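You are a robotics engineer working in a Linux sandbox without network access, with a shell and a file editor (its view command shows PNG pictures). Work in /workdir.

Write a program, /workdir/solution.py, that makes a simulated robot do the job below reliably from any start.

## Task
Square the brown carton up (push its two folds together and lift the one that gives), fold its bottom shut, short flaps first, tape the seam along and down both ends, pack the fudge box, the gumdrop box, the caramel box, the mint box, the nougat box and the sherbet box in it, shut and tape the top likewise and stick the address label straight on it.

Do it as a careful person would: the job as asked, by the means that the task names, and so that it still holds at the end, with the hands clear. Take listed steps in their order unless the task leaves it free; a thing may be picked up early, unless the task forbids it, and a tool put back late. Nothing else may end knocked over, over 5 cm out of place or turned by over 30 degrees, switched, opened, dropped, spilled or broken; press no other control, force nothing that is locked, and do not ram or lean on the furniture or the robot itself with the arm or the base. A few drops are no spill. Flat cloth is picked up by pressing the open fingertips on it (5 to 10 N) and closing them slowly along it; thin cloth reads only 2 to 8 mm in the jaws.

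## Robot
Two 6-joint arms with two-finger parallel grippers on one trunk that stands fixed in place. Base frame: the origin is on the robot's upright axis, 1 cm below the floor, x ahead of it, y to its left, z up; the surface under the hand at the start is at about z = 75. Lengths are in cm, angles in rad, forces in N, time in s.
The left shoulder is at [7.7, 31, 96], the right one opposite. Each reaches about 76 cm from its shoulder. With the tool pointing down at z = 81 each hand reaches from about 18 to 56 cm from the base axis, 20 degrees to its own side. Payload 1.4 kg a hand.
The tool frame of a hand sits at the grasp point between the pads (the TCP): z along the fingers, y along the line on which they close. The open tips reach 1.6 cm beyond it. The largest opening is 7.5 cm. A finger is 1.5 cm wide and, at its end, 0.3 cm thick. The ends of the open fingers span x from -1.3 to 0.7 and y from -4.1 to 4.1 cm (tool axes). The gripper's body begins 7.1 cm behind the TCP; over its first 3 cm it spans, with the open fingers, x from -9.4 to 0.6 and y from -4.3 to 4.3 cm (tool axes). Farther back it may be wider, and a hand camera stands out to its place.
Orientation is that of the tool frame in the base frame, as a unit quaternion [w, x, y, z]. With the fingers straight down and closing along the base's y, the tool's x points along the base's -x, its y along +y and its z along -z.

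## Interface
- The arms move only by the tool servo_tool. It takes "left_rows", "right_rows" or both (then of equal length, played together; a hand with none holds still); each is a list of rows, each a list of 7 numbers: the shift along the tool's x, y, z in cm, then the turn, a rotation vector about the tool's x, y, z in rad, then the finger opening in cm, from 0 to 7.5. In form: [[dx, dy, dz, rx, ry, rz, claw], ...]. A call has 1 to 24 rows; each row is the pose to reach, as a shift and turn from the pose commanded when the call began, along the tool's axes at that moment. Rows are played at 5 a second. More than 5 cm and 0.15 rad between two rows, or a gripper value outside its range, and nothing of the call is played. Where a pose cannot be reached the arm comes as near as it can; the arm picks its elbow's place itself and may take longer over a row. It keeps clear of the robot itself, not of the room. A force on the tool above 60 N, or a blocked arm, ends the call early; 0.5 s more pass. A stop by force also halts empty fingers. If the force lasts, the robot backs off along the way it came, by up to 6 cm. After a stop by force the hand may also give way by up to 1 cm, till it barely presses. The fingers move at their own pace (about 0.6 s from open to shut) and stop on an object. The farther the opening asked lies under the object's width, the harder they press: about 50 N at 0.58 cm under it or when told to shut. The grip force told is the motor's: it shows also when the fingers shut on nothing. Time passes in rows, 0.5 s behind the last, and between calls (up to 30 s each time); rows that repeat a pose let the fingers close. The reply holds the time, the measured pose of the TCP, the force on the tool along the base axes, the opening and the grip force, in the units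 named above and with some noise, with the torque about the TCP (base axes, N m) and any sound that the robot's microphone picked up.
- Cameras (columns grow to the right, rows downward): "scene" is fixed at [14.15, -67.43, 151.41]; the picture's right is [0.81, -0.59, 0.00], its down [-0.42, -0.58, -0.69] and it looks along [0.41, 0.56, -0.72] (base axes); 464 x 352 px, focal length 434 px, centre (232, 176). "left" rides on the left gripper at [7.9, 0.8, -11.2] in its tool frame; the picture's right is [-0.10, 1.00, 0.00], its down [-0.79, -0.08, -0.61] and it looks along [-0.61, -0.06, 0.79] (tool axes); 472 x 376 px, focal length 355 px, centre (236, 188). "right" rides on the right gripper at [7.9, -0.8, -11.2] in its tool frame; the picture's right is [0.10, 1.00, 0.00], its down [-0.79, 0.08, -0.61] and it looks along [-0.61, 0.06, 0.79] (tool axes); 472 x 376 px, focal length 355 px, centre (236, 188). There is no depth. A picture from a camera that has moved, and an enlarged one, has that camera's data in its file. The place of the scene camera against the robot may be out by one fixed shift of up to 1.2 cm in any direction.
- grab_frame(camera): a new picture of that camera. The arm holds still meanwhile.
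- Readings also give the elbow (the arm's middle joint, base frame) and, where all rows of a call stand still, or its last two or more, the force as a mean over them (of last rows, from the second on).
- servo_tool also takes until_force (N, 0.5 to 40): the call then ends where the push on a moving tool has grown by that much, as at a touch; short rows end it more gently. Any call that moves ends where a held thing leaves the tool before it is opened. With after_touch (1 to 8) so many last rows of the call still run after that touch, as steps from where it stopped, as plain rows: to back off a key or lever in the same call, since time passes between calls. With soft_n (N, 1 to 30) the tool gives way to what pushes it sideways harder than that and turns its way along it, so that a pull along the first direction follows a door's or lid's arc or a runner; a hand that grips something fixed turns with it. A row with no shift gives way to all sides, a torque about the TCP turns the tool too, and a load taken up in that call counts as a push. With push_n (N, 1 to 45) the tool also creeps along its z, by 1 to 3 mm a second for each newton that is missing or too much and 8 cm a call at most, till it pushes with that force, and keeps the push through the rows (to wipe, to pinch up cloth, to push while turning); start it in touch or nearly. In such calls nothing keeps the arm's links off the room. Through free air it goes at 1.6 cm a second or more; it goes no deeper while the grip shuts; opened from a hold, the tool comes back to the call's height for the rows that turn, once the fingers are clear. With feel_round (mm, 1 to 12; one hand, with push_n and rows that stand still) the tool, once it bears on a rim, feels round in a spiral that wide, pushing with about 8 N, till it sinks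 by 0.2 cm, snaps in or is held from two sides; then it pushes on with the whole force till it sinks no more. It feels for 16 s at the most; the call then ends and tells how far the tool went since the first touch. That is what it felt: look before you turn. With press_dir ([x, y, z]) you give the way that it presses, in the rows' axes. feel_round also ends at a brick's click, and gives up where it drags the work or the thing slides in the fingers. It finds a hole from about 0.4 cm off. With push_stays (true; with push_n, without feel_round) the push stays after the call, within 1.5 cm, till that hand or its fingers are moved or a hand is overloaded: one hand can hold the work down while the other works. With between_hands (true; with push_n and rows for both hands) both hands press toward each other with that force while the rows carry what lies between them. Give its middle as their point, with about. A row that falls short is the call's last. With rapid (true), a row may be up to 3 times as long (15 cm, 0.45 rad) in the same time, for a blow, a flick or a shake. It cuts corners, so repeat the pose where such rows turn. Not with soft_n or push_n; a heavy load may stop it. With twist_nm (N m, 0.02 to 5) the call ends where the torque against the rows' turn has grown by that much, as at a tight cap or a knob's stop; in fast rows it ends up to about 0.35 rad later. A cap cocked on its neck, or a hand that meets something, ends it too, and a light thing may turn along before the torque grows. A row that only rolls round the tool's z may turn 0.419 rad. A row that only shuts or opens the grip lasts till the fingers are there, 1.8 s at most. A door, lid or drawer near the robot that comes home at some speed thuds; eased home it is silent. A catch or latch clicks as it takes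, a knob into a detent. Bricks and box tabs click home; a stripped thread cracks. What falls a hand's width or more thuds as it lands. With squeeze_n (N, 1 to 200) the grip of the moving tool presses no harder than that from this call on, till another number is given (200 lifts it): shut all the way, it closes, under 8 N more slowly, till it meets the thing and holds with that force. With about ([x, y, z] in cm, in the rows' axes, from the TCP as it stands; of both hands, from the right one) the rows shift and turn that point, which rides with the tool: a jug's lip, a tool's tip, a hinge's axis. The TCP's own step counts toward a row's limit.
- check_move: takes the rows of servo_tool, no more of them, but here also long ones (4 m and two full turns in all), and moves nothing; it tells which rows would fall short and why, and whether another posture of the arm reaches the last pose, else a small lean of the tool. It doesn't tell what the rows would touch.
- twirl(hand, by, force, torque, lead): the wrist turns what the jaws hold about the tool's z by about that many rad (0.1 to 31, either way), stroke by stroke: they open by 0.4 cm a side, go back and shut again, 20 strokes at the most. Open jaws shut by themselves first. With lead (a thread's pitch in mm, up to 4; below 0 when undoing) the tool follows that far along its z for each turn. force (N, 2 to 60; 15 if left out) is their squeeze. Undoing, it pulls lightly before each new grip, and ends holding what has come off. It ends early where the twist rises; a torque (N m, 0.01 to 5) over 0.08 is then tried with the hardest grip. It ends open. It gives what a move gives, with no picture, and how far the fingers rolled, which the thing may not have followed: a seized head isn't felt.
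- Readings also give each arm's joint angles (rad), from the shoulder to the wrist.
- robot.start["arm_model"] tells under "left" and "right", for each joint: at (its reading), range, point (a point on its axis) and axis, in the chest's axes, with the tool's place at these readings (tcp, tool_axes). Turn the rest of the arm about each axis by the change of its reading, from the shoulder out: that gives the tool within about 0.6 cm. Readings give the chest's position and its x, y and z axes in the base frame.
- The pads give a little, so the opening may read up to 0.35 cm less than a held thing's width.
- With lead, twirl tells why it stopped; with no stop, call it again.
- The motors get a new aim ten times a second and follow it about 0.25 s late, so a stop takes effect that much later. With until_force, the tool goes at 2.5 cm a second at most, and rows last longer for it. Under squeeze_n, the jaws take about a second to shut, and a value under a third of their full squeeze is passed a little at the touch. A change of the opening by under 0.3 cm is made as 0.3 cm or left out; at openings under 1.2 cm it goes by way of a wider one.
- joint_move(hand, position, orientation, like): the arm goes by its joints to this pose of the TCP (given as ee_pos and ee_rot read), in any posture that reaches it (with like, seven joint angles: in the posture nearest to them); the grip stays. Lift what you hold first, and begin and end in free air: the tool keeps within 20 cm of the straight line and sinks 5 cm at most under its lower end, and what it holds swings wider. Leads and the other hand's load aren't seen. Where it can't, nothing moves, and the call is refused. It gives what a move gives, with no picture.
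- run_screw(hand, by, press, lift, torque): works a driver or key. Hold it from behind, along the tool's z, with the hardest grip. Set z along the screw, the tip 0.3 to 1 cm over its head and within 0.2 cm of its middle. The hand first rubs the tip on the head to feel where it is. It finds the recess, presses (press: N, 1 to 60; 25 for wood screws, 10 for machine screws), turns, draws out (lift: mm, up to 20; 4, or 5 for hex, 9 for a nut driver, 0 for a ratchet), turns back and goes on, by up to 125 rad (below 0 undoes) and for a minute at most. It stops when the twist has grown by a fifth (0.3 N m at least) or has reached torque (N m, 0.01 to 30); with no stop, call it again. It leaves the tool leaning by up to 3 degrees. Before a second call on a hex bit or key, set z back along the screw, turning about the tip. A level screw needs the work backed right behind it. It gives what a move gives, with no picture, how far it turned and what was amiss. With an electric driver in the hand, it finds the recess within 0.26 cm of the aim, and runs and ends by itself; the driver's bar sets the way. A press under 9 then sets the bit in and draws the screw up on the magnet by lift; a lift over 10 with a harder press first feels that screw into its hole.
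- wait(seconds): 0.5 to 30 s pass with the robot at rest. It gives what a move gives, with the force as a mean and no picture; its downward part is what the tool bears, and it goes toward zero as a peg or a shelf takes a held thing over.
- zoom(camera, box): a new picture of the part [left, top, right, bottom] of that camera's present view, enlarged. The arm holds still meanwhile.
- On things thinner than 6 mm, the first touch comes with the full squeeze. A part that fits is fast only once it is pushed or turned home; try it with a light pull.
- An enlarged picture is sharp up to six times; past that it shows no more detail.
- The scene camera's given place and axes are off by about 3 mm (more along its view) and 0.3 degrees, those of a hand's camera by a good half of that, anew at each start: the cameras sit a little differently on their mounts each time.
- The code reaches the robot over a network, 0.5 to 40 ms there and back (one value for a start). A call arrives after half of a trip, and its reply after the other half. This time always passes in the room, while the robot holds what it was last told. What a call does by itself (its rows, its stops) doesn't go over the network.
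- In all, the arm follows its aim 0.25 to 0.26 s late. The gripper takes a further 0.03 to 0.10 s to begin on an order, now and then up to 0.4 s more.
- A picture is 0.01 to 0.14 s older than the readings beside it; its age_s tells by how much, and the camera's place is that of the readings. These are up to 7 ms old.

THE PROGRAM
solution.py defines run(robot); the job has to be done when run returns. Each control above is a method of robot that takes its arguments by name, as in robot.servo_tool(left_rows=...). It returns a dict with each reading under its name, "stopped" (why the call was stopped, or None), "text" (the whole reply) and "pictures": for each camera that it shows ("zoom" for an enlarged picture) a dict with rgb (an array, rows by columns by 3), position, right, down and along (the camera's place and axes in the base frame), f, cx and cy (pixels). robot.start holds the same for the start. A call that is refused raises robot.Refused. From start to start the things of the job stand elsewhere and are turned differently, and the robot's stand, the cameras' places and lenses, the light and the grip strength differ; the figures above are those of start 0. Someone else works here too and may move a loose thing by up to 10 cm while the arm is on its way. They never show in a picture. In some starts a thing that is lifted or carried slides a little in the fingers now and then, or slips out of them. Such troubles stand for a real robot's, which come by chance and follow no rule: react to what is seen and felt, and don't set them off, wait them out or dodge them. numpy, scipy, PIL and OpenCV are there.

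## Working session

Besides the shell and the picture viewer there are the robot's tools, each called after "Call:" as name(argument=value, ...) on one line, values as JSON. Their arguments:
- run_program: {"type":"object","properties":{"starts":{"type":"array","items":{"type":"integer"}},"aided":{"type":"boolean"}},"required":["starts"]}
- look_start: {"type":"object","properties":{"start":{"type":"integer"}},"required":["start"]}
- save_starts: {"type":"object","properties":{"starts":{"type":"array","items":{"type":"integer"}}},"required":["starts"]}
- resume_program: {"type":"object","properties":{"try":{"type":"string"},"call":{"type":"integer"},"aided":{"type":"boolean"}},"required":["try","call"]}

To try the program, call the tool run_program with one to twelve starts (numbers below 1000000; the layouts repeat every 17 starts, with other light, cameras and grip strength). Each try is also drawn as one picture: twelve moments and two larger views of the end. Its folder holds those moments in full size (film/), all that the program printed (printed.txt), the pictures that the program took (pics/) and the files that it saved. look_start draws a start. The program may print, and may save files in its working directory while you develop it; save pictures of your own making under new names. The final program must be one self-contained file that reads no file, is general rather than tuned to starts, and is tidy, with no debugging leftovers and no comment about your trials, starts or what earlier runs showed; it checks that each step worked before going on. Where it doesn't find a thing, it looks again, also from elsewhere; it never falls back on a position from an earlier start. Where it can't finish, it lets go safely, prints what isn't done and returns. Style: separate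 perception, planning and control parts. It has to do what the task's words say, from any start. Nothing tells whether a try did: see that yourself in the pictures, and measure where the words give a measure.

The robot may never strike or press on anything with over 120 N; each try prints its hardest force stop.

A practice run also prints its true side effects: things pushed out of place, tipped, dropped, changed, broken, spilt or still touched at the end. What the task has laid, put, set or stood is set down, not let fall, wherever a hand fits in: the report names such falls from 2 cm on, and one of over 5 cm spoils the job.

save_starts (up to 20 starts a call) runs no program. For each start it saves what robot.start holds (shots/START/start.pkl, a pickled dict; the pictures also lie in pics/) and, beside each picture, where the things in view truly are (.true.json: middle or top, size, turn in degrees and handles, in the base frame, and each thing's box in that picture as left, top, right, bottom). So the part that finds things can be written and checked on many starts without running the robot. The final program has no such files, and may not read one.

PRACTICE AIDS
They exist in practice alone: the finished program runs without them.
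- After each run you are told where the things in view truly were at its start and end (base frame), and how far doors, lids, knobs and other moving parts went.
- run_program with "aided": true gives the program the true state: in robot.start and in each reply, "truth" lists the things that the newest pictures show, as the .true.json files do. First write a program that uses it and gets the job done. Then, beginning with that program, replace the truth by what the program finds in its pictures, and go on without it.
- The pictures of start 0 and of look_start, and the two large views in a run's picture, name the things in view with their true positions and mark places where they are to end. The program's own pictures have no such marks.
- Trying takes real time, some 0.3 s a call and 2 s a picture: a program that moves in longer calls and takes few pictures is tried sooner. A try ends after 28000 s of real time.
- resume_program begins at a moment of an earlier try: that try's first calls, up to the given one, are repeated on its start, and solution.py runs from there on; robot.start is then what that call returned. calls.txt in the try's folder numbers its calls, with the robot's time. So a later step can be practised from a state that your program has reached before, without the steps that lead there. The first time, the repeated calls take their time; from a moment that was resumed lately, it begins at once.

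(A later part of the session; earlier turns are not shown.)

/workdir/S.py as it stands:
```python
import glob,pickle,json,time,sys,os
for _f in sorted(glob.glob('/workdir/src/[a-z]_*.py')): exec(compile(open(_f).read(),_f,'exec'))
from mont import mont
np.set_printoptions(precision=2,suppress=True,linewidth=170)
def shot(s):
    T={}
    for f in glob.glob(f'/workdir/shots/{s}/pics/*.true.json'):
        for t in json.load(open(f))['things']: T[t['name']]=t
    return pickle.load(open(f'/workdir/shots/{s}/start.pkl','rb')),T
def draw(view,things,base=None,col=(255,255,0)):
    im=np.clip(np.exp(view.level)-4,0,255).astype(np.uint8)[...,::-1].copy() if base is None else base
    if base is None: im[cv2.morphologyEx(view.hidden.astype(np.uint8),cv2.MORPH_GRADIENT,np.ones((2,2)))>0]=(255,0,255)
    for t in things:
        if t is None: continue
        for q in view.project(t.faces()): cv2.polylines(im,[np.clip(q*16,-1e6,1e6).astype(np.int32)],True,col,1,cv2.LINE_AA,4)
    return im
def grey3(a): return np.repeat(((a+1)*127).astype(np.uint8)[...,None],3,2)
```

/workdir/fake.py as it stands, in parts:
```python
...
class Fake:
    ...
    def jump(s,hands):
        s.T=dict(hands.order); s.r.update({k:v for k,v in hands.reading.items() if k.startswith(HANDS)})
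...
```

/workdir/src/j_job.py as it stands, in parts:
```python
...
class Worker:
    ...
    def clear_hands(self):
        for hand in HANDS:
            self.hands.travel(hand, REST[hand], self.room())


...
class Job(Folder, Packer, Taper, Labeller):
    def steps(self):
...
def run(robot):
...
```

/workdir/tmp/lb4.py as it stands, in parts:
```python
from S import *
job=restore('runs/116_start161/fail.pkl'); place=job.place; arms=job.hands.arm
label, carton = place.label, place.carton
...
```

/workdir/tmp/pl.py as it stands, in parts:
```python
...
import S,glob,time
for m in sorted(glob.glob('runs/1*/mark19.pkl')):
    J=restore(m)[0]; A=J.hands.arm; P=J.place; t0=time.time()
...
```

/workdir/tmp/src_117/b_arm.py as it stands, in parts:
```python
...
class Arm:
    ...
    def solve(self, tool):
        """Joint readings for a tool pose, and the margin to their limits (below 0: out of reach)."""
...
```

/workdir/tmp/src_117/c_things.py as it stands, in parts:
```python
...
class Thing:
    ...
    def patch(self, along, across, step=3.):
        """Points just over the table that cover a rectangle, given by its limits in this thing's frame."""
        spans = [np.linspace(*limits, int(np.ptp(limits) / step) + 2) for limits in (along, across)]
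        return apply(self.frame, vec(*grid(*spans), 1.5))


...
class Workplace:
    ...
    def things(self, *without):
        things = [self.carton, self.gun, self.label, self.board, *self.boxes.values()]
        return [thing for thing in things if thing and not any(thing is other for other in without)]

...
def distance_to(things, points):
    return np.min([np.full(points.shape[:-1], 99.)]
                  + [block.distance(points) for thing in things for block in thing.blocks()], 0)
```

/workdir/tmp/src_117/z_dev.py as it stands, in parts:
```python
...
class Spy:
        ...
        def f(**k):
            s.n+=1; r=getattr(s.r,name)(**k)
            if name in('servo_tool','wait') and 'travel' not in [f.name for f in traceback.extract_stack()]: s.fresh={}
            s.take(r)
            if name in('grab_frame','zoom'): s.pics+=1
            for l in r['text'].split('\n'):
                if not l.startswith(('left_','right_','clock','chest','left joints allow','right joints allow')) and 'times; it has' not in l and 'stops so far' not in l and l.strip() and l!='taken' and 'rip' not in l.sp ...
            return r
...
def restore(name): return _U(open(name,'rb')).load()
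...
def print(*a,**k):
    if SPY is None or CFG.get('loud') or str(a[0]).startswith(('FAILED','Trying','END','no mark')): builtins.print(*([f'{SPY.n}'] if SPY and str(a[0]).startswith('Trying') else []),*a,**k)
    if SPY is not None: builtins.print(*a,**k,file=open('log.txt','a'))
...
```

```bash
cd /workdir && grep -n "    def \|^class \|^def " src/j_job.py | awk -F'def |class ' '{printf "%s ", $2}' | sed 's/(self[^)]*)://g' | cut -c1-2500; echo; ./show Job Worker
```

```text
Worker: __init__ room room_for give_way until persist let_go hold_down lift_off hover_alone nudge survey clear_hands BoxHandler(Worker): room_round take_box carrying_box move_box nudge_box drag_box tow_box park_box fetch_box packing_room lies_well gather_boxes packing_area Packer(BoxHandler): plan_packing pack_box pack GunHandler(Worker): bearing_gun(self, gun_pose, force=np.zeros(3)): fetch_gun attempt(): take_gun lay_gun carrying_gun put_gun attempt(): ready_gun return_gun Erector(BoxHandler): shape attempt(): make_room squeeze_folds fold_pitch slide_flat unfold overbend square_up take_flap tip_upright stand_bottom_up stand_on_bottom take_between_tips shift_standing shove bring_toward set_on_spot roll_over lay_on_side Folder(Erector): plan_crease crease flare attempt(): spread_flaps crease_short_flap attempt(): crease_held pull_square plan_push push_short_flaps shut_short_flaps fold_short_bottom_flaps shut_and_hold_short_flaps fold_short_top_flaps press_flap crease_long_flap fold_long_flap attempt(): fold_far_flap press_near_flap fold_long_bottom_flaps fold_long_top_flaps Taper(GunHandler, Erector): roller roller_aim roll gun_room tape_first_half tape_second_half hang_gun lay_strip tape Labeller(Worker): take_label lay_label stick_label press_label_on label Job(Folder, Packer, Taper, Labeller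): steps run(robot): 

# j_job.py
class Job(Folder, Packer, Taper, Labeller):

    def steps(self):
        return [('look over the table', self.survey),
                ('lay the tape gun ready', self.ready_gun),
                ('make room for the carton', self.gather_boxes),
                ('square the carton up', self.square_up),
                ('stand it bottom up', self.stand_bottom_up),
                ('fold the short bottom flaps', self.fold_short_bottom_flaps),
                ('fold the long bottom flaps', self.fold_long_bottom_flaps),
                ('tape the bottom', self.tape),
                ('lay the carton on its side', self.lay_on_side),
                ('stand it on its bottom', self.stand_on_bottom),
                ('spread the top flaps', self.spread_flaps),
                *((f'pack the {name} box', lambda name=name: self.pack(name)) for name in BOXES),
                ('fold the short top flaps', self.fold_short_top_flaps),
                ('fold the long top flaps', self.fold_long_top_flaps),
                ('tape the top', self.tape),
                ('stick the label on', self.label),
                ('put the tape gun back', self.return_gun),
                ('take the hands clear', self.clear_hands)]
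# j_job.py
class Worker:
    """What all steps share: the workplace, the hands and eyes, and ways to try a thing again."""

    def __init__(self, robot):
        self.place = Workplace()
        self.hands = Hands(robot)
        self.eyes = Eyes(self.hands, self.place)
        self.spot = self.packing_spot = self.top_spot = None
        self.tried = collections.Counter()

    def room(self, *without):
        return room_of(self.place, *without)

    def room_for(self, hand, *without):
        """The room with the other arm in it, if that has to stay where it is."""
        other = OTHER[hand]
        return replace(self.room(*without), balls=self.hands.balls(other) if self.hands.busy(other) else ())

    def give_way(self, hand, tools):
        """Take an idle hand out of the way of the other one's poses."""
        hands = self.hands
        if not hands.busy(hand) and Room(0, balls=hands.balls(hand)).apart(*hands.arm[OTHER[hand]].swept(tools)).min() < 6:
            hands.travel(hand, ASIDE[hand], self.room())

    def until(self, done, act, look=lambda: None, tries=3):
        """Act and look until the check is met; after trouble, let go and begin again from what is then seen."""
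        trouble = None
        for _ in range(tries):
            if done():
                return
            try:
                act()
            except Trouble as caught:
                trouble = caught
                print(f'Trying again: {trouble}')
                self.let_go()
            look()
        if not done():
            raise trouble or Trouble('it did not work in several tries')

    def persist(self, act):
        """The same for an action that checks itself; gives its result."""
        results = []
        self.until(lambda: results, lambda: results.append(act()))
        return results[0]

    def let_go(self, which=HANDS):
        """Stop pushing, open the fingers and draw the hands back. A hand that still carries something keeps it."""
        hands = self.hands
        for hand in which:
            if hands.load[hand] is None:
                with contextlib.suppress(Trouble):
                    hands.move(**{hand: hands.tool(hand)})
                    if hands.opening(hand) > 0.1 or hands.pinching[hand]:
                        hands.grip(**{hand: min(OPEN, hands.opening(hand) + 3)})
                    hands.draw_back(hand, 6, UP - 2 * hands.tool(hand)[:3, 2])
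                hands.pinching[hand] = hands.holding_down[hand] = False

    def hold_down(self, hand, tool, force, gap, height):
        """Come down from the height, and keep pressing at this pose."""
        hands = self.hands
        hands.grip(**{hand: gap})
        hands.travel(hand, shift(z=height) @ tool, self.room())
        hands.move(**{hand: shift(z=height - 0.5) @ tool})
        tool = pose(place_of(tool - hands.tool(hand)) * [1, 1, 0]) @ tool
        hands.holding_down[hand] = True
        hands.move(**{hand: [hands.pressing(hand, shift(z=part * height) @ tool, -share * force * UP)
                             for part, share in ((0.5, 0), (0, 0.4), (0, 1))]}, step=1)

    def lift_off(self, hand, height):
        """Stop holding something down."""
        hands, tool = self.hands, self.hands.tool(hand)
        if hands.holding_down[hand]:
            hands.move(**{hand: tool}, step=2)
            hands.draw_back(hand, height, UP - 0.4 * tool[:3, 2])
            hands.holding_down[hand] = False

    def hover_alone(self, hand, tool, gap):
        """Bring one hand to this pose and opening, with the other one out of the way."""
        hands = self.hands
        hands.travel(OTHER[hand], REST[OTHER[hand]], self.room())
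        hands.grip(**{hand: gap})
        hands.travel(hand, tool, self.room())

    def nudge(self, hand, goal, tools):
        """Push a thing to its goal, as planned; gives that goal."""
        self.hover_alone(hand, tools[0], 0)
        self.hands.lower(hand, tools[1], [2.5, 0])
        self.hands.move(**{hand: tools[2:]}, step=0.8)
        return goal

    def survey(self):
        self.eyes.survey()
        self.spot, self.top_spot = (plan_closing_spot(self.hands.arm, self.place, upright) for upright in (False, True))
        self.packing_spot = plan_packing_spot(self.hands.arm, self.place)

    def clear_hands(self):
        for hand in HANDS:
            self.hands.travel(hand, REST[hand], self.room())
```

```bash
cd /workdir && ./show press_flap fold_long_flap fold_far_flap press_near_flap fold_long_bottom_flaps fold_long_top_flaps shift_standing shove bring_toward set_on_spot shape tape crease_short_flap fold_short_top_flaps fold_short_bottom_flaps | grep -v '^# '
```

```text
    def press_flap(self, hand, name):
        """The fingertip grips, so it can press nearly plumb and hardly pushes the carton away."""
        hands, carton = self.hands, self.place.carton
        hover, *tools, clear = plan_flap_press(hands.arm[hand], hand, carton, name, self.room_for(hand, carton))
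        self.give_way(OTHER[hand], tools)
        hands.grip(**{hand: 0})
        hands.travel(hand, hover, self.room())
        forces = vec(0, [0, 0.5, 2.5, 2.5, 1.5, 0.5], [0, 0, -5, -7, -8, -10]) @ carton.hinge(name)[:3, :3].T
        hands.move(**{hand: [hands.pressing(hand, tool, force) for tool, force in zip(tools, forces)]}, step=0.8)
        hands.wait(6)
        hands.move(**{hand: [*tools[:-4:-1], clear]}, step=1.2)
        self.place.carton = replace(carton, **{name: sprung_back(90)})
    def fold_long_flap(self, name, spot, press):
        """If a press fails and shoves the carton away, it begins again with the crease."""
        def attempt():
            self.shape(lambda carton: getattr(carton, name) > self.CREASED and carton.is_near(spot, 5, 14),
                       lambda: self.crease_long_flap(name, spot), **{name: 12})
            press()

        self.shape(lambda carton: getattr(carton, name) > self.FOLDED, attempt, **{'F': 6, name: 12})
    def fold_far_flap(self, spot):
        self.fold_long_flap('F', spot, lambda: self.press_flap('left', 'F'))
    def press_near_flap(self):
        """The far flap has kept it from being creased far, so it takes a harder push. The left hand holds the carton against that."""
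        hands, shut = self.hands, replace(self.place.carton, F=90)
        room = self.room(self.place.carton)
        to_come = hands.arm['right'].swept(plan_flap_press(hands.arm['right'], 'right', shut, 'N', room))
        hold = plan_far_hold(hands.arm['left'], shut, replace(room, balls=to_come))
        self.give_way('right', from_above(hold, 7))
        self.hold_down('left', hold, 15, 0, 7)
        self.place.carton = shut
        self.press_flap('right', 'N')
        self.lift_off('left', 8)
        self.place.carton = replace(self.place.carton, F=sprung_back(90))
    def fold_long_bottom_flaps(self):
        self.fold_far_flap(self.spot)
        self.fold_long_flap('N', self.spot, self.press_near_flap)
    def fold_long_top_flaps(self):
        self.fold_far_flap(self.place.carton)
        self.lift_off('right', 11)
        self.fold_long_flap('N', self.top_spot, self.press_near_flap)
    def shift_standing(self, plan, goal, squeeze):
        """Between two fingertips, which at the end make up for what they have lagged."""
        hands, carton = self.hands, self.place.carton
        paths, aims = self.take_between_tips(plan, goal, squeeze)
        targets = {hand: goal.point(apply(inverse(carton.frame), hands.fingertip(hand))[0], -SIDE[hand] * (goal.width / 2 + CARD), 0)
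                   for hand in HANDS}
        hands.move(**aims, step=0.7)
        lags = {hand: pose((targets[hand] - hands.fingertip(hand)) * [1, 1, 0]) for hand in HANDS}
        self.place.carton = carton.moved_to(goal.frame)
        hands.move(**{hand: lags[hand] @ aims[hand][-1] for hand in HANDS}, step=0.7)
        hands.move(**{hand: lags[hand] @ paths[hand][-2:] for hand in HANDS}, step=0.7)
    def shove(self, ahead):
        hands, carton = self.hands, self.place.carton
        goal = carton.moved_to(carton.frame @ shift(ahead))
        hover, _, end, clear = plan_shove(hands.arm['left'], carton, goal, self.room(carton))
        self.hover_alone('left', hover, OPEN)
        hands.move(left=end, step=0.7)
        self.place.carton = goal
        hands.move(left=pose(place_of(end - hands.tool('left')) * [1, 1, 0]) @ end, step=0.7)
        hands.move(left=clear, step=1.2)
    def bring_toward(self, spot):
        """A full carton would skew if it were turned by the middles of its walls, so it is first slid and then turned.

        Lengthwise it may slip between the fingertips, so that way it is rather pushed.
        """
        carton = self.place.carton
        ahead, across, _ = apply(inverse(carton.frame), spot.place)
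        with contextlib.suppress(NoWay):
            if carton.is_near(spot, 2, 90):
                return self.shift_standing(plan_turn, replace(carton, yaw=spot.yaw), 1)
            if carton.contents:
                spot = replace(spot, yaw=carton.yaw)
                if ahead > max(2, abs(across)):
                    return self.shove(ahead)
        return self.shift_standing(plan_slide, spot, 9 if carton.contents else 6)
    def set_on_spot(self, spot):
        leeway = iter(((2, 3), (2, 3), (2.5, 4), (2.5, 4), (3.5, 5), (8, 15)))
        self.shape(lambda carton: carton.is_near(spot, *next(leeway)), lambda: self.bring_toward(spot), 5, x=2, y=2, yaw=5)
    def shape(self, done, act, tries=3, **spread):
        """Work on the carton until it is seen to meet the check; `spread` tells which of its measures may turn out otherwise."""
        def attempt():
            try:
                act()
            except NoWay:
                self.let_go()
                self.make_room()
                raise

        seen = [self.place.carton]
        self.until(lambda: done(self.place.carton), attempt,
                   lambda: seen.append(self.eyes.look_at_carton(or_else=seen[-1:], **spread)), tries)
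    def tape(self):
        spot, slips = self.top_spot if self.place.carton.contents else self.spot, iter((2.2, 3, np.inf, np.inf, np.inf))
        self.shape(lambda carton: min(carton.N, carton.F) > 70 and self.eyes.look_at_tape(),
                   lambda: self.lay_strip(spot, next(slips)), 5, N=14, F=14)
        self.place.carton = replace(self.place.carton, N=90, F=90)
        self.put_gun(self.gun_rest)
    def crease_short_flap(self, name):
        """A long flap that leans in would jam it. After a failure, one that seems upright is flared as well."""
        limits = iter((2, -4, -4))

        def attempt():
            limit = next(limits)
            self.flare('N', limit)
            self.flare('F', limit)
            self.crease('right', name)

        self.shape(lambda carton: getattr(carton, name) > self.CREASED, attempt, **{name: 15})
    def fold_short_top_flaps(self):
        self.set_on_spot(self.top_spot)
        for name in 'RL':
            self.crease_short_flap(name)
        self.shape(lambda carton: carton.L > 75 and self.hands.holding_down['right'], self.shut_and_hold_short_flaps, L=12, R=12)
    def fold_short_bottom_flaps(self):
        for name in 'RL':
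            self.crease_short_flap(name)
        self.shape(lambda carton: min(carton.L, carton.R) > 80, self.shut_short_flaps, 4, L=12, R=12)
```

```bash
cd /workdir && cat dry.py tmp/dry_more.py fake.py | cut -c1-220; ./show make_room plan_flap_press plan_slide | grep -v '^# '
```

```text
"""kinematic dry run with perfect perception: dry.py [layouts] (from=step)"""
from tmp.g2 import *
import S, traceback
from fake import Fake
from multiprocessing import Pool
S.lag=S.dbg=S.tc=S.tips=lambda *a,**k:""; OUT=[]; S.print=lambda *a,**k:OUT.append(' '.join(map(str,a))) if str(a[0]).startswith(('Trying','!')) else None
class V:
    def __init__(s,F): s.frame=F
Eyes.view=lambda s,cam,box=None:V(s.hands.tool(cam)@hand_camera(cam))
Eyes.still_there=lambda *a:True
def lac(s,hands=HANDS,**k):
    c=s.place.carton; v=[]
    for h in hands:
        if not s.hands.busy(h) and s.hands.load[h] is None: v+=s.glance(h,c.faces().reshape(-1,3).mean(0),(36,52),v) or OUT.append('noview') or []
    return c
Eyes.look_at_carton=lac; Eyes.look_at_rolled_carton=lambda s,c:None
def lf(s,thing,find,hands,height):
    v=[]
    for h in hands: v+=s.glance(h,thing.faces().reshape(-1,3).mean(0),np.add((18,30),height),v,steepness=30) or s.glance(h,thing.faces().reshape(-1,3).mean(0),np.add((28,45),height),v,steepness=30)
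    if not v: OUT.append('noview '+type(thing).__name__)
    return thing
Eyes.look_for=lf
Eyes.close_up=lambda *a:None
S.find_laid_label=lambda e,v:e if len(v)>1 else OUT.append('noview laid') or e
S.tape_depths=lambda c,v:np.ones(1) if len(v)>2 else OUT.append('noview tape') or np.ones(1)
exec(open('/workdir/tmp/dry_more.py').read())
_op=Hands.opening
def opening(s,h):
    fr=sys._getframe(1); n=fr.f_code.co_name
    return fr.f_locals['box'].size[1] if 'box' in fr.f_locals else 2.1 if 'gun' in n else .3 if n=='pinch' else _op(s,h)
Hands.opening=opening
def one(n):
    del OUT[:]; R=Fake(n%17); J=S.JOB=Job(R); P=workplace(n); M=[m for m in sorted(glob.glob('/workdir/runs/*/mark0.pkl')) if int(m.split('start')[1].split('/')[0])%17==n and m.split('/')[3]>'074']
    if M: K=restore(M[-1])[0]; P=K.place; J.hands.arm=K.hands.arm; OUT.append('real')
    J.place.__dict__.update(P.__dict__); J.eyes.overview=V(pose(R.start['pictures']['scene']['position'])); J.dev={}; t0=time.time(); what=''
    try:
        for h in HANDS: J.hands.travel(h,REST[h],Room(84))
        J.eyes.survey=lambda:None
        for i,(what,step) in enumerate(J.steps()): step()
    except Exception as e: OUT.append(f'FAILED {what} {e!r} '+' < '.join(f'{f.name}:{f.lineno}' for f in traceback.extract_tb(e.__traceback__)[::-1][:5])); J.hands.robot=None; del J.eyes.survey; J.eyes.overview=None; sav
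    return f'{n} {f(J.spot) if J.spot else ""} {time.time()-t0:.0f}s '+'; '.join(dict.fromkeys(OUT)).replace('Trying again: ','~')
if __name__=='__main__':
    for o in Pool(2).imap(one,[int(a) for a in sys.argv[1:]] or range(17)): print(o,flush=True)
_ro=Taper.roller
def _roller(s):
    r=_ro(s)
    if r[0]>10: r[0]=13.5 if len(s.dev.setdefault('n',[]))%9<5 else 10
    return r
def _roller(s):
    r=_ro(s); fr=sys._getframe(1)
    if fr.f_code.co_name=='tape_first_half': r[0]=11 if 'edge' in fr.f_locals else 13.5
    return r
Taper.roller=_roller
def _cb(s):
    if not s.glance('left',np.mean([b.place for b in s.place.boxes.values()],0),(38,55),steepness=55): OUT.append('noview boxes')
Eyes.check_boxes=_cb
_hd=Worker.hold_down; _lo=Worker.lift_off
def _hold(s,h,t,*a): s.dev['held'+h]=t; _hd(s,h,t,*a)
def _lift(s,h,height):
    t=s.dev.pop('held'+h,None)
    if t is not None: s.hands.move(**{h:t})
    _lo(s,h,height)
Worker.hold_down=_hold; Worker.lift_off=_lift
_ft=Hands.fingertip
def _tip(s,h):
    fr=sys._getframe(1); L={**sys._getframe(2).f_locals,**fr.f_locals}
    return L['targets'][h] if 'targets' in L else _ft(s,h)
Hands.fingertip=_tip
def _gg(s,h,w,*a): s.grip(**{h:w}); return True
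Hands.grip_gently=_gg
def _lr(s,g):
    if not s.glance("left",apply(s.hands.tool("right")@inverse(g),Gun.ROLLER-2*X),(26,40),[],0,s.place.carton.way(-1,0,.2)): OUT.append("noview roller")
    return np.zeros(3)
Eyes.look_at_roller=_lr
"""kinematic stand-in robot"""
from S import *
class Fake:
    class Refused(Exception): pass
    def __init__(s,n):
        s.start,T=shot(n); s.start['truth']=list(T.values()); s.r=dict(s.start); s.T={}; s.t=0
        for h in HANDS:
            w,x,y,z=s.r[h+'_ee_rot']; s.T[h]=pose(s.r[h+'_ee_pos'],Rotation.from_quat([x,y,z,w]).as_matrix())
    def jump(s,hands):
        s.T=dict(hands.order); s.r.update({k:v for k,v in hands.reading.items() if k.startswith(HANDS)})
    def __getattr__(s,n):
        def f(**k):
            for h in HANDS:
                if h+'_rows' in k:
                    A=np.array(k[h+'_rows']); assert 1<=len(A)<=24; P=[np.eye(4)]+[pose(a[:3],Rotation.from_rotvec(a[3:6]).as_matrix()) for a in A]
                    for a,b in zip(P,P[1:]): assert norm(a[:3,3]-b[:3,3])<=5 and norm(turn_between(a,b))<=.15
                    T=s.T[h]=s.T[h]@P[-1]; s.r[h+'_ee_pos']=T[:3,3].tolist(); x,y,z,w=Rotation.from_matrix(T[:3,:3]).as_quat(); s.r[h+'_ee_rot']=[w,x,y,z]; s.r[h+'_finger_gap']=A[-1,6]; s.r[h+'_finger_force']=9
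            s.r['pictures']={**s.start['pictures'],'zoom':s.start['pictures']['scene']}; s.r['text']=''; s.r['stopped']=None; return dict(s.r)
        return f
if __name__=='__main__':
    m={'__name__':'__main__'}; exec(open('/workdir/solution.py').read(),m); os.chdir('/workdir/tmp/dry')
    for n in sys.argv[1:]: t=time.time(); m['run'](Fake(int(n))); print(n,round(time.time()-t,1))
    def make_room(self):
        """Take the boxes that lie close to the carton farther off, as far as that can be done."""
        carton = self.place.carton
        for name, box in list(self.place.boxes.items()):
            if distance_to([carton], box.ground()).min() < 9:
                with contextlib.suppress(NoWay):
                    self.eyes.look_at_box(name)
                    self.park_box(name, busy_ground((carton, (-28, 28), (-21, 21)), (self.spot, (-25, 19), (-14, 14)), self.packing_area()))
def plan_flap_press(arm, hand, carton, name, room):
    """Poses in which a gripping fingertip takes a creased flap down; the first and last are clear of it."""
    now = getattr(carton, name)
    stations = [(now - 12, 11), (now - 13, 7.3), *np.linspace((now - 3, 7), (90, 6.6), 5), (45, 11)]
    points = np.array([apply(carton.flap_frame(name, angle), [0, -CARD / 2, out]) for angle, out in stations])
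    grip = np.minimum(*(tip_grip(ATTITUDES, carton.flap_frame(name, angle)[:3, 1]) for angle in (now, 80)))
    index, along = grid(np.flatnonzero(grip > 0.03), [0, 3, 6, 8.5] if hand == 'left' else [3, 6, 8.5])
    paths = fingertip_at(points + carton.way(SIDE[hand] * along, 0, 0)[:, None], ATTITUDES[index, None])
    comfort = rate_paths(arm, paths, room.plus(carton.blocks(name + 'LR')), 0, 4)
    plumb = -ATTITUDES[index, 2, 2]
    return paths[best_of(comfort + np.minimum(grip[index], 0.2) + 0.5 * plumb - 0.02 * along, 'press the flap down')]
def plan_slide(arm, hand, carton, goal, room, squeeze):
    """Poses in which a gripping fingertip takes the carton along by the middle of a wall."""
    frames, rooms = wall_touches(hand, carton, goal, 0, room)
    for least in (0.2, 0):
        with contextlib.suppress(NoWay):
            return plan_touch(arm, frames, rooms, SIDE[hand] * squeeze * Y, least=least)
    return plan_touch(arm, frames, rooms, SIDE[hand] * squeeze * Y, tip_lead)
```

```bash
cd /workdir && export PYTHONPATH=$PYTHONPATH:.:tmp OMP_NUM_THREADS=1 OPENBLAS_NUM_THREADS=1 && cat dryr.py | cut -c1-250; ./show take_between_tips lay_strip lay_on_side stand_on_bottom stand_bottom_up spread_flaps take_flap wall_touches rate_work_spots | grep -v '^# '; sed -n '/^#18/,$p' runs/117_start173/log.txt | grep "see\|label" | cut -c1-150 | head -8
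```

```text
"""dryr.py markfile: kinematic run of the present build from a saved mark"""
import sys; A=sys.argv[1:]; sys.argv=sys.argv[:1]
from dry import *
for x in open('tmp/extras').read().split(): exec(compile(open(x).read(),x,'exec'),S.__dict__)
J,first=restore(A[0])[:2]; S.JOB=J; R=Fake(13); J.hands.robot=R; N=Job(R)
for a,b in ((J,N),(J.hands,N.hands),(J.eyes,N.eyes),(J.place,N.place)): a.__dict__.update({**b.__dict__,**a.__dict__})
R.jump(J.hands); S.print=print if len(A)>1 else S.print
for what,step in J.steps()[first:]:
    t0=time.time(); step(); print(what,f'{time.time()-t0:.0f}s',*OUT,end=' | '); del OUT[:]
    def take_between_tips(self, plan, goal, squeeze):
        """Set both fingertips on the carton; gives each hand's planned poses from there on, and the aims that squeeze at them."""
        hands, carton = self.hands, self.place.carton
        paths = {hand: plan(hands.arm[hand], hand, carton, goal, self.room(carton), squeeze) for hand in HANDS}
        ways = unit(apply(paths['right'], FINGERTIP) - apply(paths['left'], FINGERTIP))
        aims = {hand: [hands.pressing(hand, tool, -squeeze * SIDE[hand] * way) for tool, way in zip(paths[hand], ways)][1:-1]
                for hand in HANDS}
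        hands.grip(left=0, right=0)
        self.give_way('left', paths['right'][:1])
        for hand in ('right', 'left'):
            hands.travel(hand, paths[hand][0], self.room())
        hands.move(**{hand: paths[hand][1] for hand in HANDS}, step=0.7)
        return {hand: paths[hand][1:] for hand in HANDS}, aims
    def lay_strip(self, spot, most_slip):
        """Until the gun is laid down, the flaps count as raised: they spring back if the tape has not taken."""
        hands, self.trim = self.hands, np.zeros(3)
        self.set_on_spot(spot)
        untaped = self.place.carton
        hands.travel('left', ASIDE['left'], self.room())
        with self.carrying_gun(True, self.gun_rest):
            self.hang_gun(most_slip)
            try:
                self.tape_first_half()
                self.tape_second_half()
                hands.travel('left', ASIDE['left'], self.room())
            finally:
                self.place.carton = untaped
        self.place.carton = replace(untaped, N=90, F=90)
    def lay_on_side(self):
        standing = self.place.carton
        self.until(lambda: self.place.carton.lying, self.roll_over, lambda: self.eyes.look_at_rolled_carton(standing), tries=4)
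    def stand_on_bottom(self):
        self.shape(lambda carton: not carton.lying, lambda: self.tip_upright(self.packing_spot), x=2, y=2, yaw=6, F=8, N=4)
    def stand_bottom_up(self):
        self.shape(lambda carton: not carton.lying, lambda: self.tip_upright(self.spot), x=3, y=3, yaw=8, corner=6, F=8)
    def spread_flaps(self):
        """The left one makes room for the hand's camera."""
        for name, limit in (('N', 3), ('F', 3), ('L', -7)):
            self.flare(name, limit)
    def take_flap(self, hand, tools):
        """Begin a planned pinch; gives the poses that remain."""
        hands = self.hands
        self.give_way(OTHER[hand], tools)
        hands.grip(**{hand: PINCH_GAP})
        hands.travel(hand, tools[0], self.room())
        hands.move(**{hand: tools[1]}, step=1.5)
        hands.pinch(hand)
        return tools[2:]
def wall_touches(hand, carton, goal, along, room):
    """A point on a long wall as the standing carton goes to the goal, and the rooms; the first and last are clear of it.

    The left hand has the far wall, the right one the near wall.
    """
    ways = [carton.moved_to(blend(carton.frame, goal.frame, part)) for part in (0, 0, 0.5, 1, 1)]
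    frames = [way.frame @ shift(along, -SIDE[hand] * (carton.width / 2 + CARD + out), carton.rim - 3.5)
              for way, out in zip(ways, (3, 0, 0, 0, 3))]
    return frames, [room.plus(way.blocks()) for way in ways]
def rate_work_spots(arms, place, upright):
    """Where the carton stands on the table and the gun can go along all of its seam, and the merit of each spot.

    The seam points just past the left shoulder, so that the left arm can reach along the gun's far side.
    """
    shoulder = place_of(arms['left'].base)
    x, y, past = grid(np.arange(40, 53, 1), np.arange(-20, 15, 1.5), [1, 3, 5, 8])
    yaw = bearing([x - shoulder[0], y - shoulder[1]]) + past
    spots = Carton(x, y, place.table, yaw, place.carton.scale, corner=90, L=-16 * upright, lying=False, other_end_shut=upright)
    wall, grasp = spots.end + Gun.ROLLER_RADIUS, HANGING_GRASP
    stations = ((wall + 4, -TAB, FIRST_DIP), (wall + 2, 3, FIRST_DIP), (0, 3, 75), (-wall, 3, LAST_DIP), (-wall, 1 - TAB, LAST_DIP + 1))
    paths = np.stack([gun_on_seam(spots, along, spots.top + up, dip) @ grasp for along, up, dip in stations], 1)
    room = room_of(place, place.carton, place.gun, *place.boxes.values())
    ground = spots.patch((-12.5, 12.5), (-9, 9))
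    return spots, (rate_paths(arms['right'], paths, room, 2.2, 0, gun_load(grasp)) - 0.02 * np.abs(past - 5)
                   + 0.06 * np.minimum(place.inside_edges(ground).min(1), 1.5)
                   + 0.04 * np.minimum(distance_to([place.label, place.board], ground).min(1), 8))
   1014 seen [ 0.1  0.  -1.7] gun centre [ 0.3 -0.  -0.7] handle [ 6.4 -0.1  0.3] roller [18.6  0.2  8.3]  T(45.6,-10.0,-43) t0 c89 bt52 ft53 lt88 rt8
  1063 see(46.1,-10.4,-41) c90 N90 R102 F90 L82 | T(46.2,-10.3,-41) t0 c89 bt90 ft90 lt90 rt90
  1073 see(46.2,-10.4,-41) c90 N90 R102 F90 L82 | T(46.2,-10.3,-41) t0 c89 bt90 ft90 lt90 rt90
   1078 label (70.0,-21.6,-13.8) b0 (array([ 69.9, -21.7,  82.4]), -14.0, [82.3, 82.4])
Trying again: there is no way to bring the label onto the carton
  1087 see(46.3,-10.4,-41) c90 N90 R102 F90 L82 | T(46.2,-10.3,-41) t0 c89 bt90 ft90 lt90 rt90
   1092 label (70.0,-21.9,-14.1) b0 (array([ 69.9, -21.7,  82.4]), -14.0, [82.3, 82.4])
Trying again: there is no way to bring the label onto the carton
```

```bash
cd /workdir && export PYTHONPATH=$PYTHONPATH:.:tmp OMP_NUM_THREADS=1 OPENBLAS_NUM_THREADS=1 && cat > tmp/pt.py <<'EOF'
"""pt.py N marks...: perturb the carton at saved marks and dry-run the next step"""
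import sys; A=sys.argv[1:]; sys.argv=sys.argv[:1]
from dry import *
import collections
RUNS=[r for r in sorted(glob.glob('runs/11[5-9]_*')+glob.glob('runs/1[2-9]?_*')) if os.path.exists(r+'/mark19.pkl')]
def load(mark,k):
    rng=np.random.default_rng(k); run=RUNS[(7*k)%min(len(RUNS),29)]
    J,first=restore(f'{run}/mark{mark}.pkl')[:2]; S.JOB=J; R=Fake(13); J.hands.robot=R; N=Job(R)
    for a,b in ((J,N),(J.hands,N.hands),(J.eyes,N.eyes),(J.place,N.place)): a.__dict__.update({**b.__dict__,**a.__dict__})
    R.jump(J.hands); J.dev={}; del OUT[:]; J.clear_hands(); c=J.place.carton
    for _ in range(50):
        d=rng.normal(size=3)*[4,4,10]; n=replace(c,x=c.x+d[0],y=c.y+d[1],yaw=c.yaw+d[2])
        g=n.patch((-12.5,12.5),(-7.5,7.5))
        if distance_to(J.place.things(c),g).min()>0.5 and g[:,0].min()>19: break
    J.place.carton=n; return J,first,run,d
def one(a):
    mark,k=a; J,first,run,d=load(mark,k); t0=time.time(); c=J.place.carton
    try: J.steps()[first][1](); e=''
    except Trouble as x: e=str(x).replace('there is no way to ','')+' '+'<'.join(f.name for f in traceback.extract_tb(x.__traceback__)[::-1][1:5] if f.name not in('<lambda>','until','attempt','<dictcomp>'))
    return mark,k,run[-3:],d.round().astype(int).tolist(),f'({c.x:.0f},{c.y:.0f},{c.yaw:.0f})',e,time.time()-t0
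if __name__=='__main__':
    R=Pool(2).map(one,[(int(m),k) for m in A[1:] for k in range(int(A[0]))],1)
    for m in A[1:]:
        r=[x for x in R if x[0]==int(m)]; print('mark',m,'fail',sum(bool(x[5]) for x in r),'of',len(r),f'{np.mean([x[6] for x in r]):.0f}s')
        by=collections.defaultdict(list)
        for x in r:
            if x[5]: by[x[5]].append(f'{x[1]}{x[4]}')
        for e,v in by.items(): print('   ',e,*v)
EOF
time timeout 570 python tmp/pt.py 29 4 5 6 7 8 9 2>&1 | tail -50
```

```text
mark 4 fail 0 of 29 2s
mark 5 fail 1 of 29 2s
    pinch the flap plan_pinch<plan_crease<crease<crease_long_flap 26(34,-18,-29)
mark 6 fail 0 of 29 1s
mark 7 fail 0 of 29 1s
mark 8 fail 0 of 29 0s
mark 9 fail 0 of 29 0s
real	1m29.754s
user	2m40.189s
sys	0m11.707s
```

```bash
cd /workdir && export PYTHONPATH=$PYTHONPATH:.:tmp OMP_NUM_THREADS=1 OPENBLAS_NUM_THREADS=1 && time timeout 570 python tmp/pt.py 29 10 13 16 18 19 2>&1 | tail -50
```

```text
mark 10 fail 0 of 29 0s
mark 13 fail 3 of 29 1s
    it did not work in several tries pack<g<one 3(53,-5,-27) 13(52,-8,-21) 14(50,-3,-47)
mark 16 fail 0 of 29 2s
mark 18 fail 0 of 29 2s
mark 19 fail 1 of 29 1s
    bring the label onto the carton stick_label 3(44,-12,-43)
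real	1m44.218s
user	3m5.774s
sys	0m13.477s
```

```bash
cd /workdir && export PYTHONPATH=$PYTHONPATH:.:tmp OMP_NUM_THREADS=1 OPENBLAS_NUM_THREADS=1 && sed -i 's#116_start161#117_start173#' tmp/lb4.py && cat >> tmp/lb4.py <<'EOF'
for p in paths:
    m=arms['right'].solve(p)[1]
    for t in (20,30,35):
      for fl in (0,180):
        print(t,fl,[f'{m[(tilt==t)&(slant==s)&(flip==fl)].min(1).max():.2f}' for s in np.arange(-60,61,7.5)])
    print()
EOF
python tmp/lb4.py | cut -c1-900; grep -n "CREASE" src/j_job.py | head -3; ./show peeling righted | grep -v '^# '; grep -n "^LABEL_" src/*.py
```

```text
Label(x=np.float64(69.9229339704584), y=np.float64(-21.85826403453702), table=np.float64(74.91374622727712), yaw=np.float64(-13.879428360149415), scale=1.0, height=np.float64(7.5069256187512385), bent=0.0)
46.210579719475646 -10.3209143714107 -41.502444709149934 10.452206545674718 Gun(x=np.float64(30.0), y=np.float64(-62.0), table=np.float64(74.91374622727712), yaw=np.float64(36.0), scale=1.0) Board(x=np.float64(69.82211288800356), y=np.float64(15.865738306150615), table=np.float64(74.91374622727712), yaw=np.float64(3.9999999999999716), scale=1.0)
room [np.int64(64), np.int64(70)] 0
[(20, 37.5, 0), (20, 45.0, 0), (20, 52.5, 0), (20, 60.0, 0), (25, 37.5, 0), (25, 45.0, 0), (25, 52.5, 0), (25, 60.0, 0), (30, 37.5, 0), (30, 45.0, 0), (30, 52.5, 0), (30, 60.0, 0), (35, 37.5, 0), (35, 45.0, 0), (35, 52.5, 0), (35, 60.0, 0)]
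[(20, -60.0, 0), (20, -52.5, 0), (20, 0.0, 180), (20, 7.5, 180), (20, 15.0, 180), (20, 22.5, 180), (20, 30.0, 180), (25, -60.0, 0), (25, -52.5, 0), (25, -45.0, 0), (25, 0.0, 180), (25, 7.5, 180), (25, 15.0, 180), (25, 22.5, 180), (25, 30.0, 180), (25, 37.5, 180), (25, 45.0, 180), (30, -60.0, 0), (30, -52.5, 0), (30, -45.0, 0), (30, 0.0, 180), (30, 7.5, 180), (30, 15.0, 180), (30, 22.5, 180), (30, 30.0, 180), (30, 37.5, 180), (30, 45.0, 180), (30, 52.5, 180), (35, -60.0, 0), (35, -52.5, 0), (35, -45.0, 0), (35, -7.5, 180), (35, 0.0, 180), (35, 7.5, 180), (35, 15.0, 180), (35, 22.5, 180), (35, 30.0, 180), (35, 37.5, 180), (35, 45.0, 180), (35, 52.5, 180), (35, 60.0, 180)]
free [np.int64(368), np.int64(81)] 60
[(20, -30.0, 180), (20, -22.5, 0), (20, -22.5, 180), (20, -15.0, 0), (20, -15.0, 180), (20, -7.5, 0), (20, -7.5, 180), (20, 0.0, 0), (20, 0.0, 180), (20, 7.5, 0), (20, 7.5, 180), (20, 15.0, 0), (20, 15.0, 180), (20, 22.5, 0), (20, 22.5, 180), (20, 30.0, 0), (20, 30.0, 180), (20, 37.5, 0), (20, 37.5, 180), (20, 45.0, 0), (20, 45.0, 180), (20, 52.5, 0), (20, 52.5, 180), (20, 60.0, 0), (20, 60.0, 180), (25, -22.5, 180), (25, -15.0, 0), (25, -15.0, 180), (25, -7.5, 0), (25, -7.5, 180), (25, 0.0, 0), (25, 0.0, 180), (25, 7.5, 0), (25, 7.5, 180), (25, 15.0, 0), (25, 15.0, 180), (25, 22.5, 0), (25, 22.5, 180), (25, 30.0, 0), (25, 30.0, 180), (25, 37.5, 0), (25, 37.5, 180), (25, 45.0, 0), (25, 45.0, 180), (25, 52.5, 0), (25, 52.5, 180), (25, 60.0, 0), (25, 60.0, 180), (30, -22.5, 180), (30, -15.0, 0), (30, -15.0, 180), (30, -7.5, 0), (30, -7.5, 180), (30, 0.0, 0), (30, 0.0, 180), (30, 7.5, 0), (
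[(20, -60.0, 0), (20, -52.5, 0), (20, 0.0, 180), (20, 7.5, 180), (20, 15.0, 180), (20, 22.5, 180), (20, 30.0, 180), (20, 37.5, 180), (20, 45.0, 180), (20, 52.5, 180), (25, -60.0, 0), (25, -52.5, 0), (25, -45.0, 0), (25, 0.0, 180), (25, 7.5, 180), (25, 15.0, 180), (25, 22.5, 180), (25, 30.0, 180), (25, 37.5, 180), (25, 45.0, 180), (25, 52.5, 180), (25, 60.0, 180), (30, -60.0, 0), (30, -52.5, 0), (30, -45.0, 0), (30, 0.0, 180), (30, 7.5, 180), (30, 15.0, 180), (30, 22.5, 180), (30, 30.0, 180), (30, 37.5, 180), (30, 45.0, 180), (30, 52.5, 180), (30, 60.0, 180), (35, -60.0, 0), (35, -52.5, 0), (35, -45.0, 0), (35, -7.5, 180), (35, 0.0, 180), (35, 7.5, 180), (35, 15.0, 180), (35, 22.5, 180), (35, 30.0, 180), (35, 37.5, 180), (35, 45.0, 180), (35, 52.5, 180), (35, 60.0, 180)]
['Carton', 'Gun', 'Label', 'Board']
20 0 ['-1.17', '-1.01', '-0.92', '-0.45', '-0.16', '0.00', '0.11', '0.18', '0.23', '0.26', '0.29', '0.32', '0.33', '0.35', '0.36', '0.37', '0.37']
20 180 ['-1.91', '-1.39', '-0.78', '-0.30', '0.08', '0.39', '0.55', '0.69', '0.76', '0.65', '0.55', '0.47', '0.42', '0.38', '0.36', '0.36', '0.37']
30 0 ['-1.19', '-1.07', '-0.84', '-0.51', '-0.27', '-0.11', '0.01', '0.09', '0.15', '0.20', '0.24', '0.27', '0.29', '0.31', '0.33', '0.34', '0.35']
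30 180 ['-1.89', '-1.44', '-0.97', '-0.54', '-0.18', '0.14', '0.42', '0.67', '0.87', '0.83', '0.80', '0.77', '0.73', '0.68', '0.64', '0.62', '0.62']
35 0 ['-1.23', '-1.12', '-0.80', '-0.52', '-0.30', '-0.14', '-0.03', '0.06', '0.13', '0.18', '0.22', '0.25', '0.28', '0.30', '0.32', '0.33', '0.33']
35 180 ['-1.89', '-1.48', '-1.06', '-0.66', '-0.31', '-0.00', '0.28', '0.52', '0.74', '0.86', '0.83', '0.80', '0.77', '0.75', '0.73', '0.72', '0.69']

20 0 ['0.28', '0.24', '-0.09', '-0.51', '-0.68', '-0.47', '-0.30', '-0.51', '-0.82', '-1.01', '-1.02', '-0.66', '-0.39', '-0.20', '-0.09', '-0.01', '-0.16']
20 180 ['-0.41', '-0.88', '-0.39', '-0.25', '-0.48', '-0.76', '-0.55', '-0.22', '0.10', '0.26', '0.26', '0.29', '0.36', '0.45', '0.48', '0.28', '0.10']
30 0 ['0.36', '0.35', '0.14', '-0.28', '-0.56', '-0.41', '-0.55', '-0.74', '-0.96', '-1.05', '-1.03', '-0.79', '-0.58', '-0.41', '-0.28', '-0.19', '-0.14']
30 180 ['-0.67', '-0.89', '-0.54', '-0.33', '-0.20', '-0.43', '-0.33', '-0.03', '0.26', '0.44', '0.43', '0.46', '0.51', '0.58', '0.68', '0.51', '0.30']
35 0 ['0.41', '0.41', '0.25', '-0.10', '-0.48', '-0.52', '-0.64', '-0.79', '-0.98', '-1.04', '-1.03', '-0.83', '-0.64', '-0.49', '-0.37', '-0.27', '-0.22']
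35 180 ['-0.77', '-0.88', '-0.58', '-0.39', '-0.27', '-0.29', '-0.26', '0.03', '0.30', '0.52', '0.52', '0.54', '0.59', '0.66', '0.72', '0.60', '0.39']

601:    CREASE = 50         # a fresh crease is too stiff for a push; pinched and bent this far, it gives
602:    CREASED = 15        # it then stays bent by more than this
606:    def plan_crease(self, hand, name, carton, room, angle=CREASE):
def peeling(label, pinch, heights):
    """The pinch at these heights over a label, whose far end stays in place until it hangs free."""
    ahead = LABEL_FREE - np.sqrt(LABEL_FREE ** 2 - np.minimum(heights, 0.65 * LABEL_FREE) ** 2)
    return pose(label.way(ahead, 0, heights)) @ pinch
def righted(arm, pinch, label, goal):
    """The pinch that lays the label at its goal, or as nearly as the arm can."""
    pinches = np.array([blend(pinch, goal.frame @ inverse(label.frame) @ pinch, part) for part in np.linspace(1, 0, 6)])
    return pinches[np.minimum(arm.solve(peeling(goal, pinches[:, None], [1, 8]))[1].min(1), 0).argmax()]
src/g_plans.py:518:LABEL_FREE = 9.7        # how much of the label sticks out of the fingers
src/g_plans.py:519:LABEL_PIN = 4.4         # from its middle to where it is pressed on first
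```

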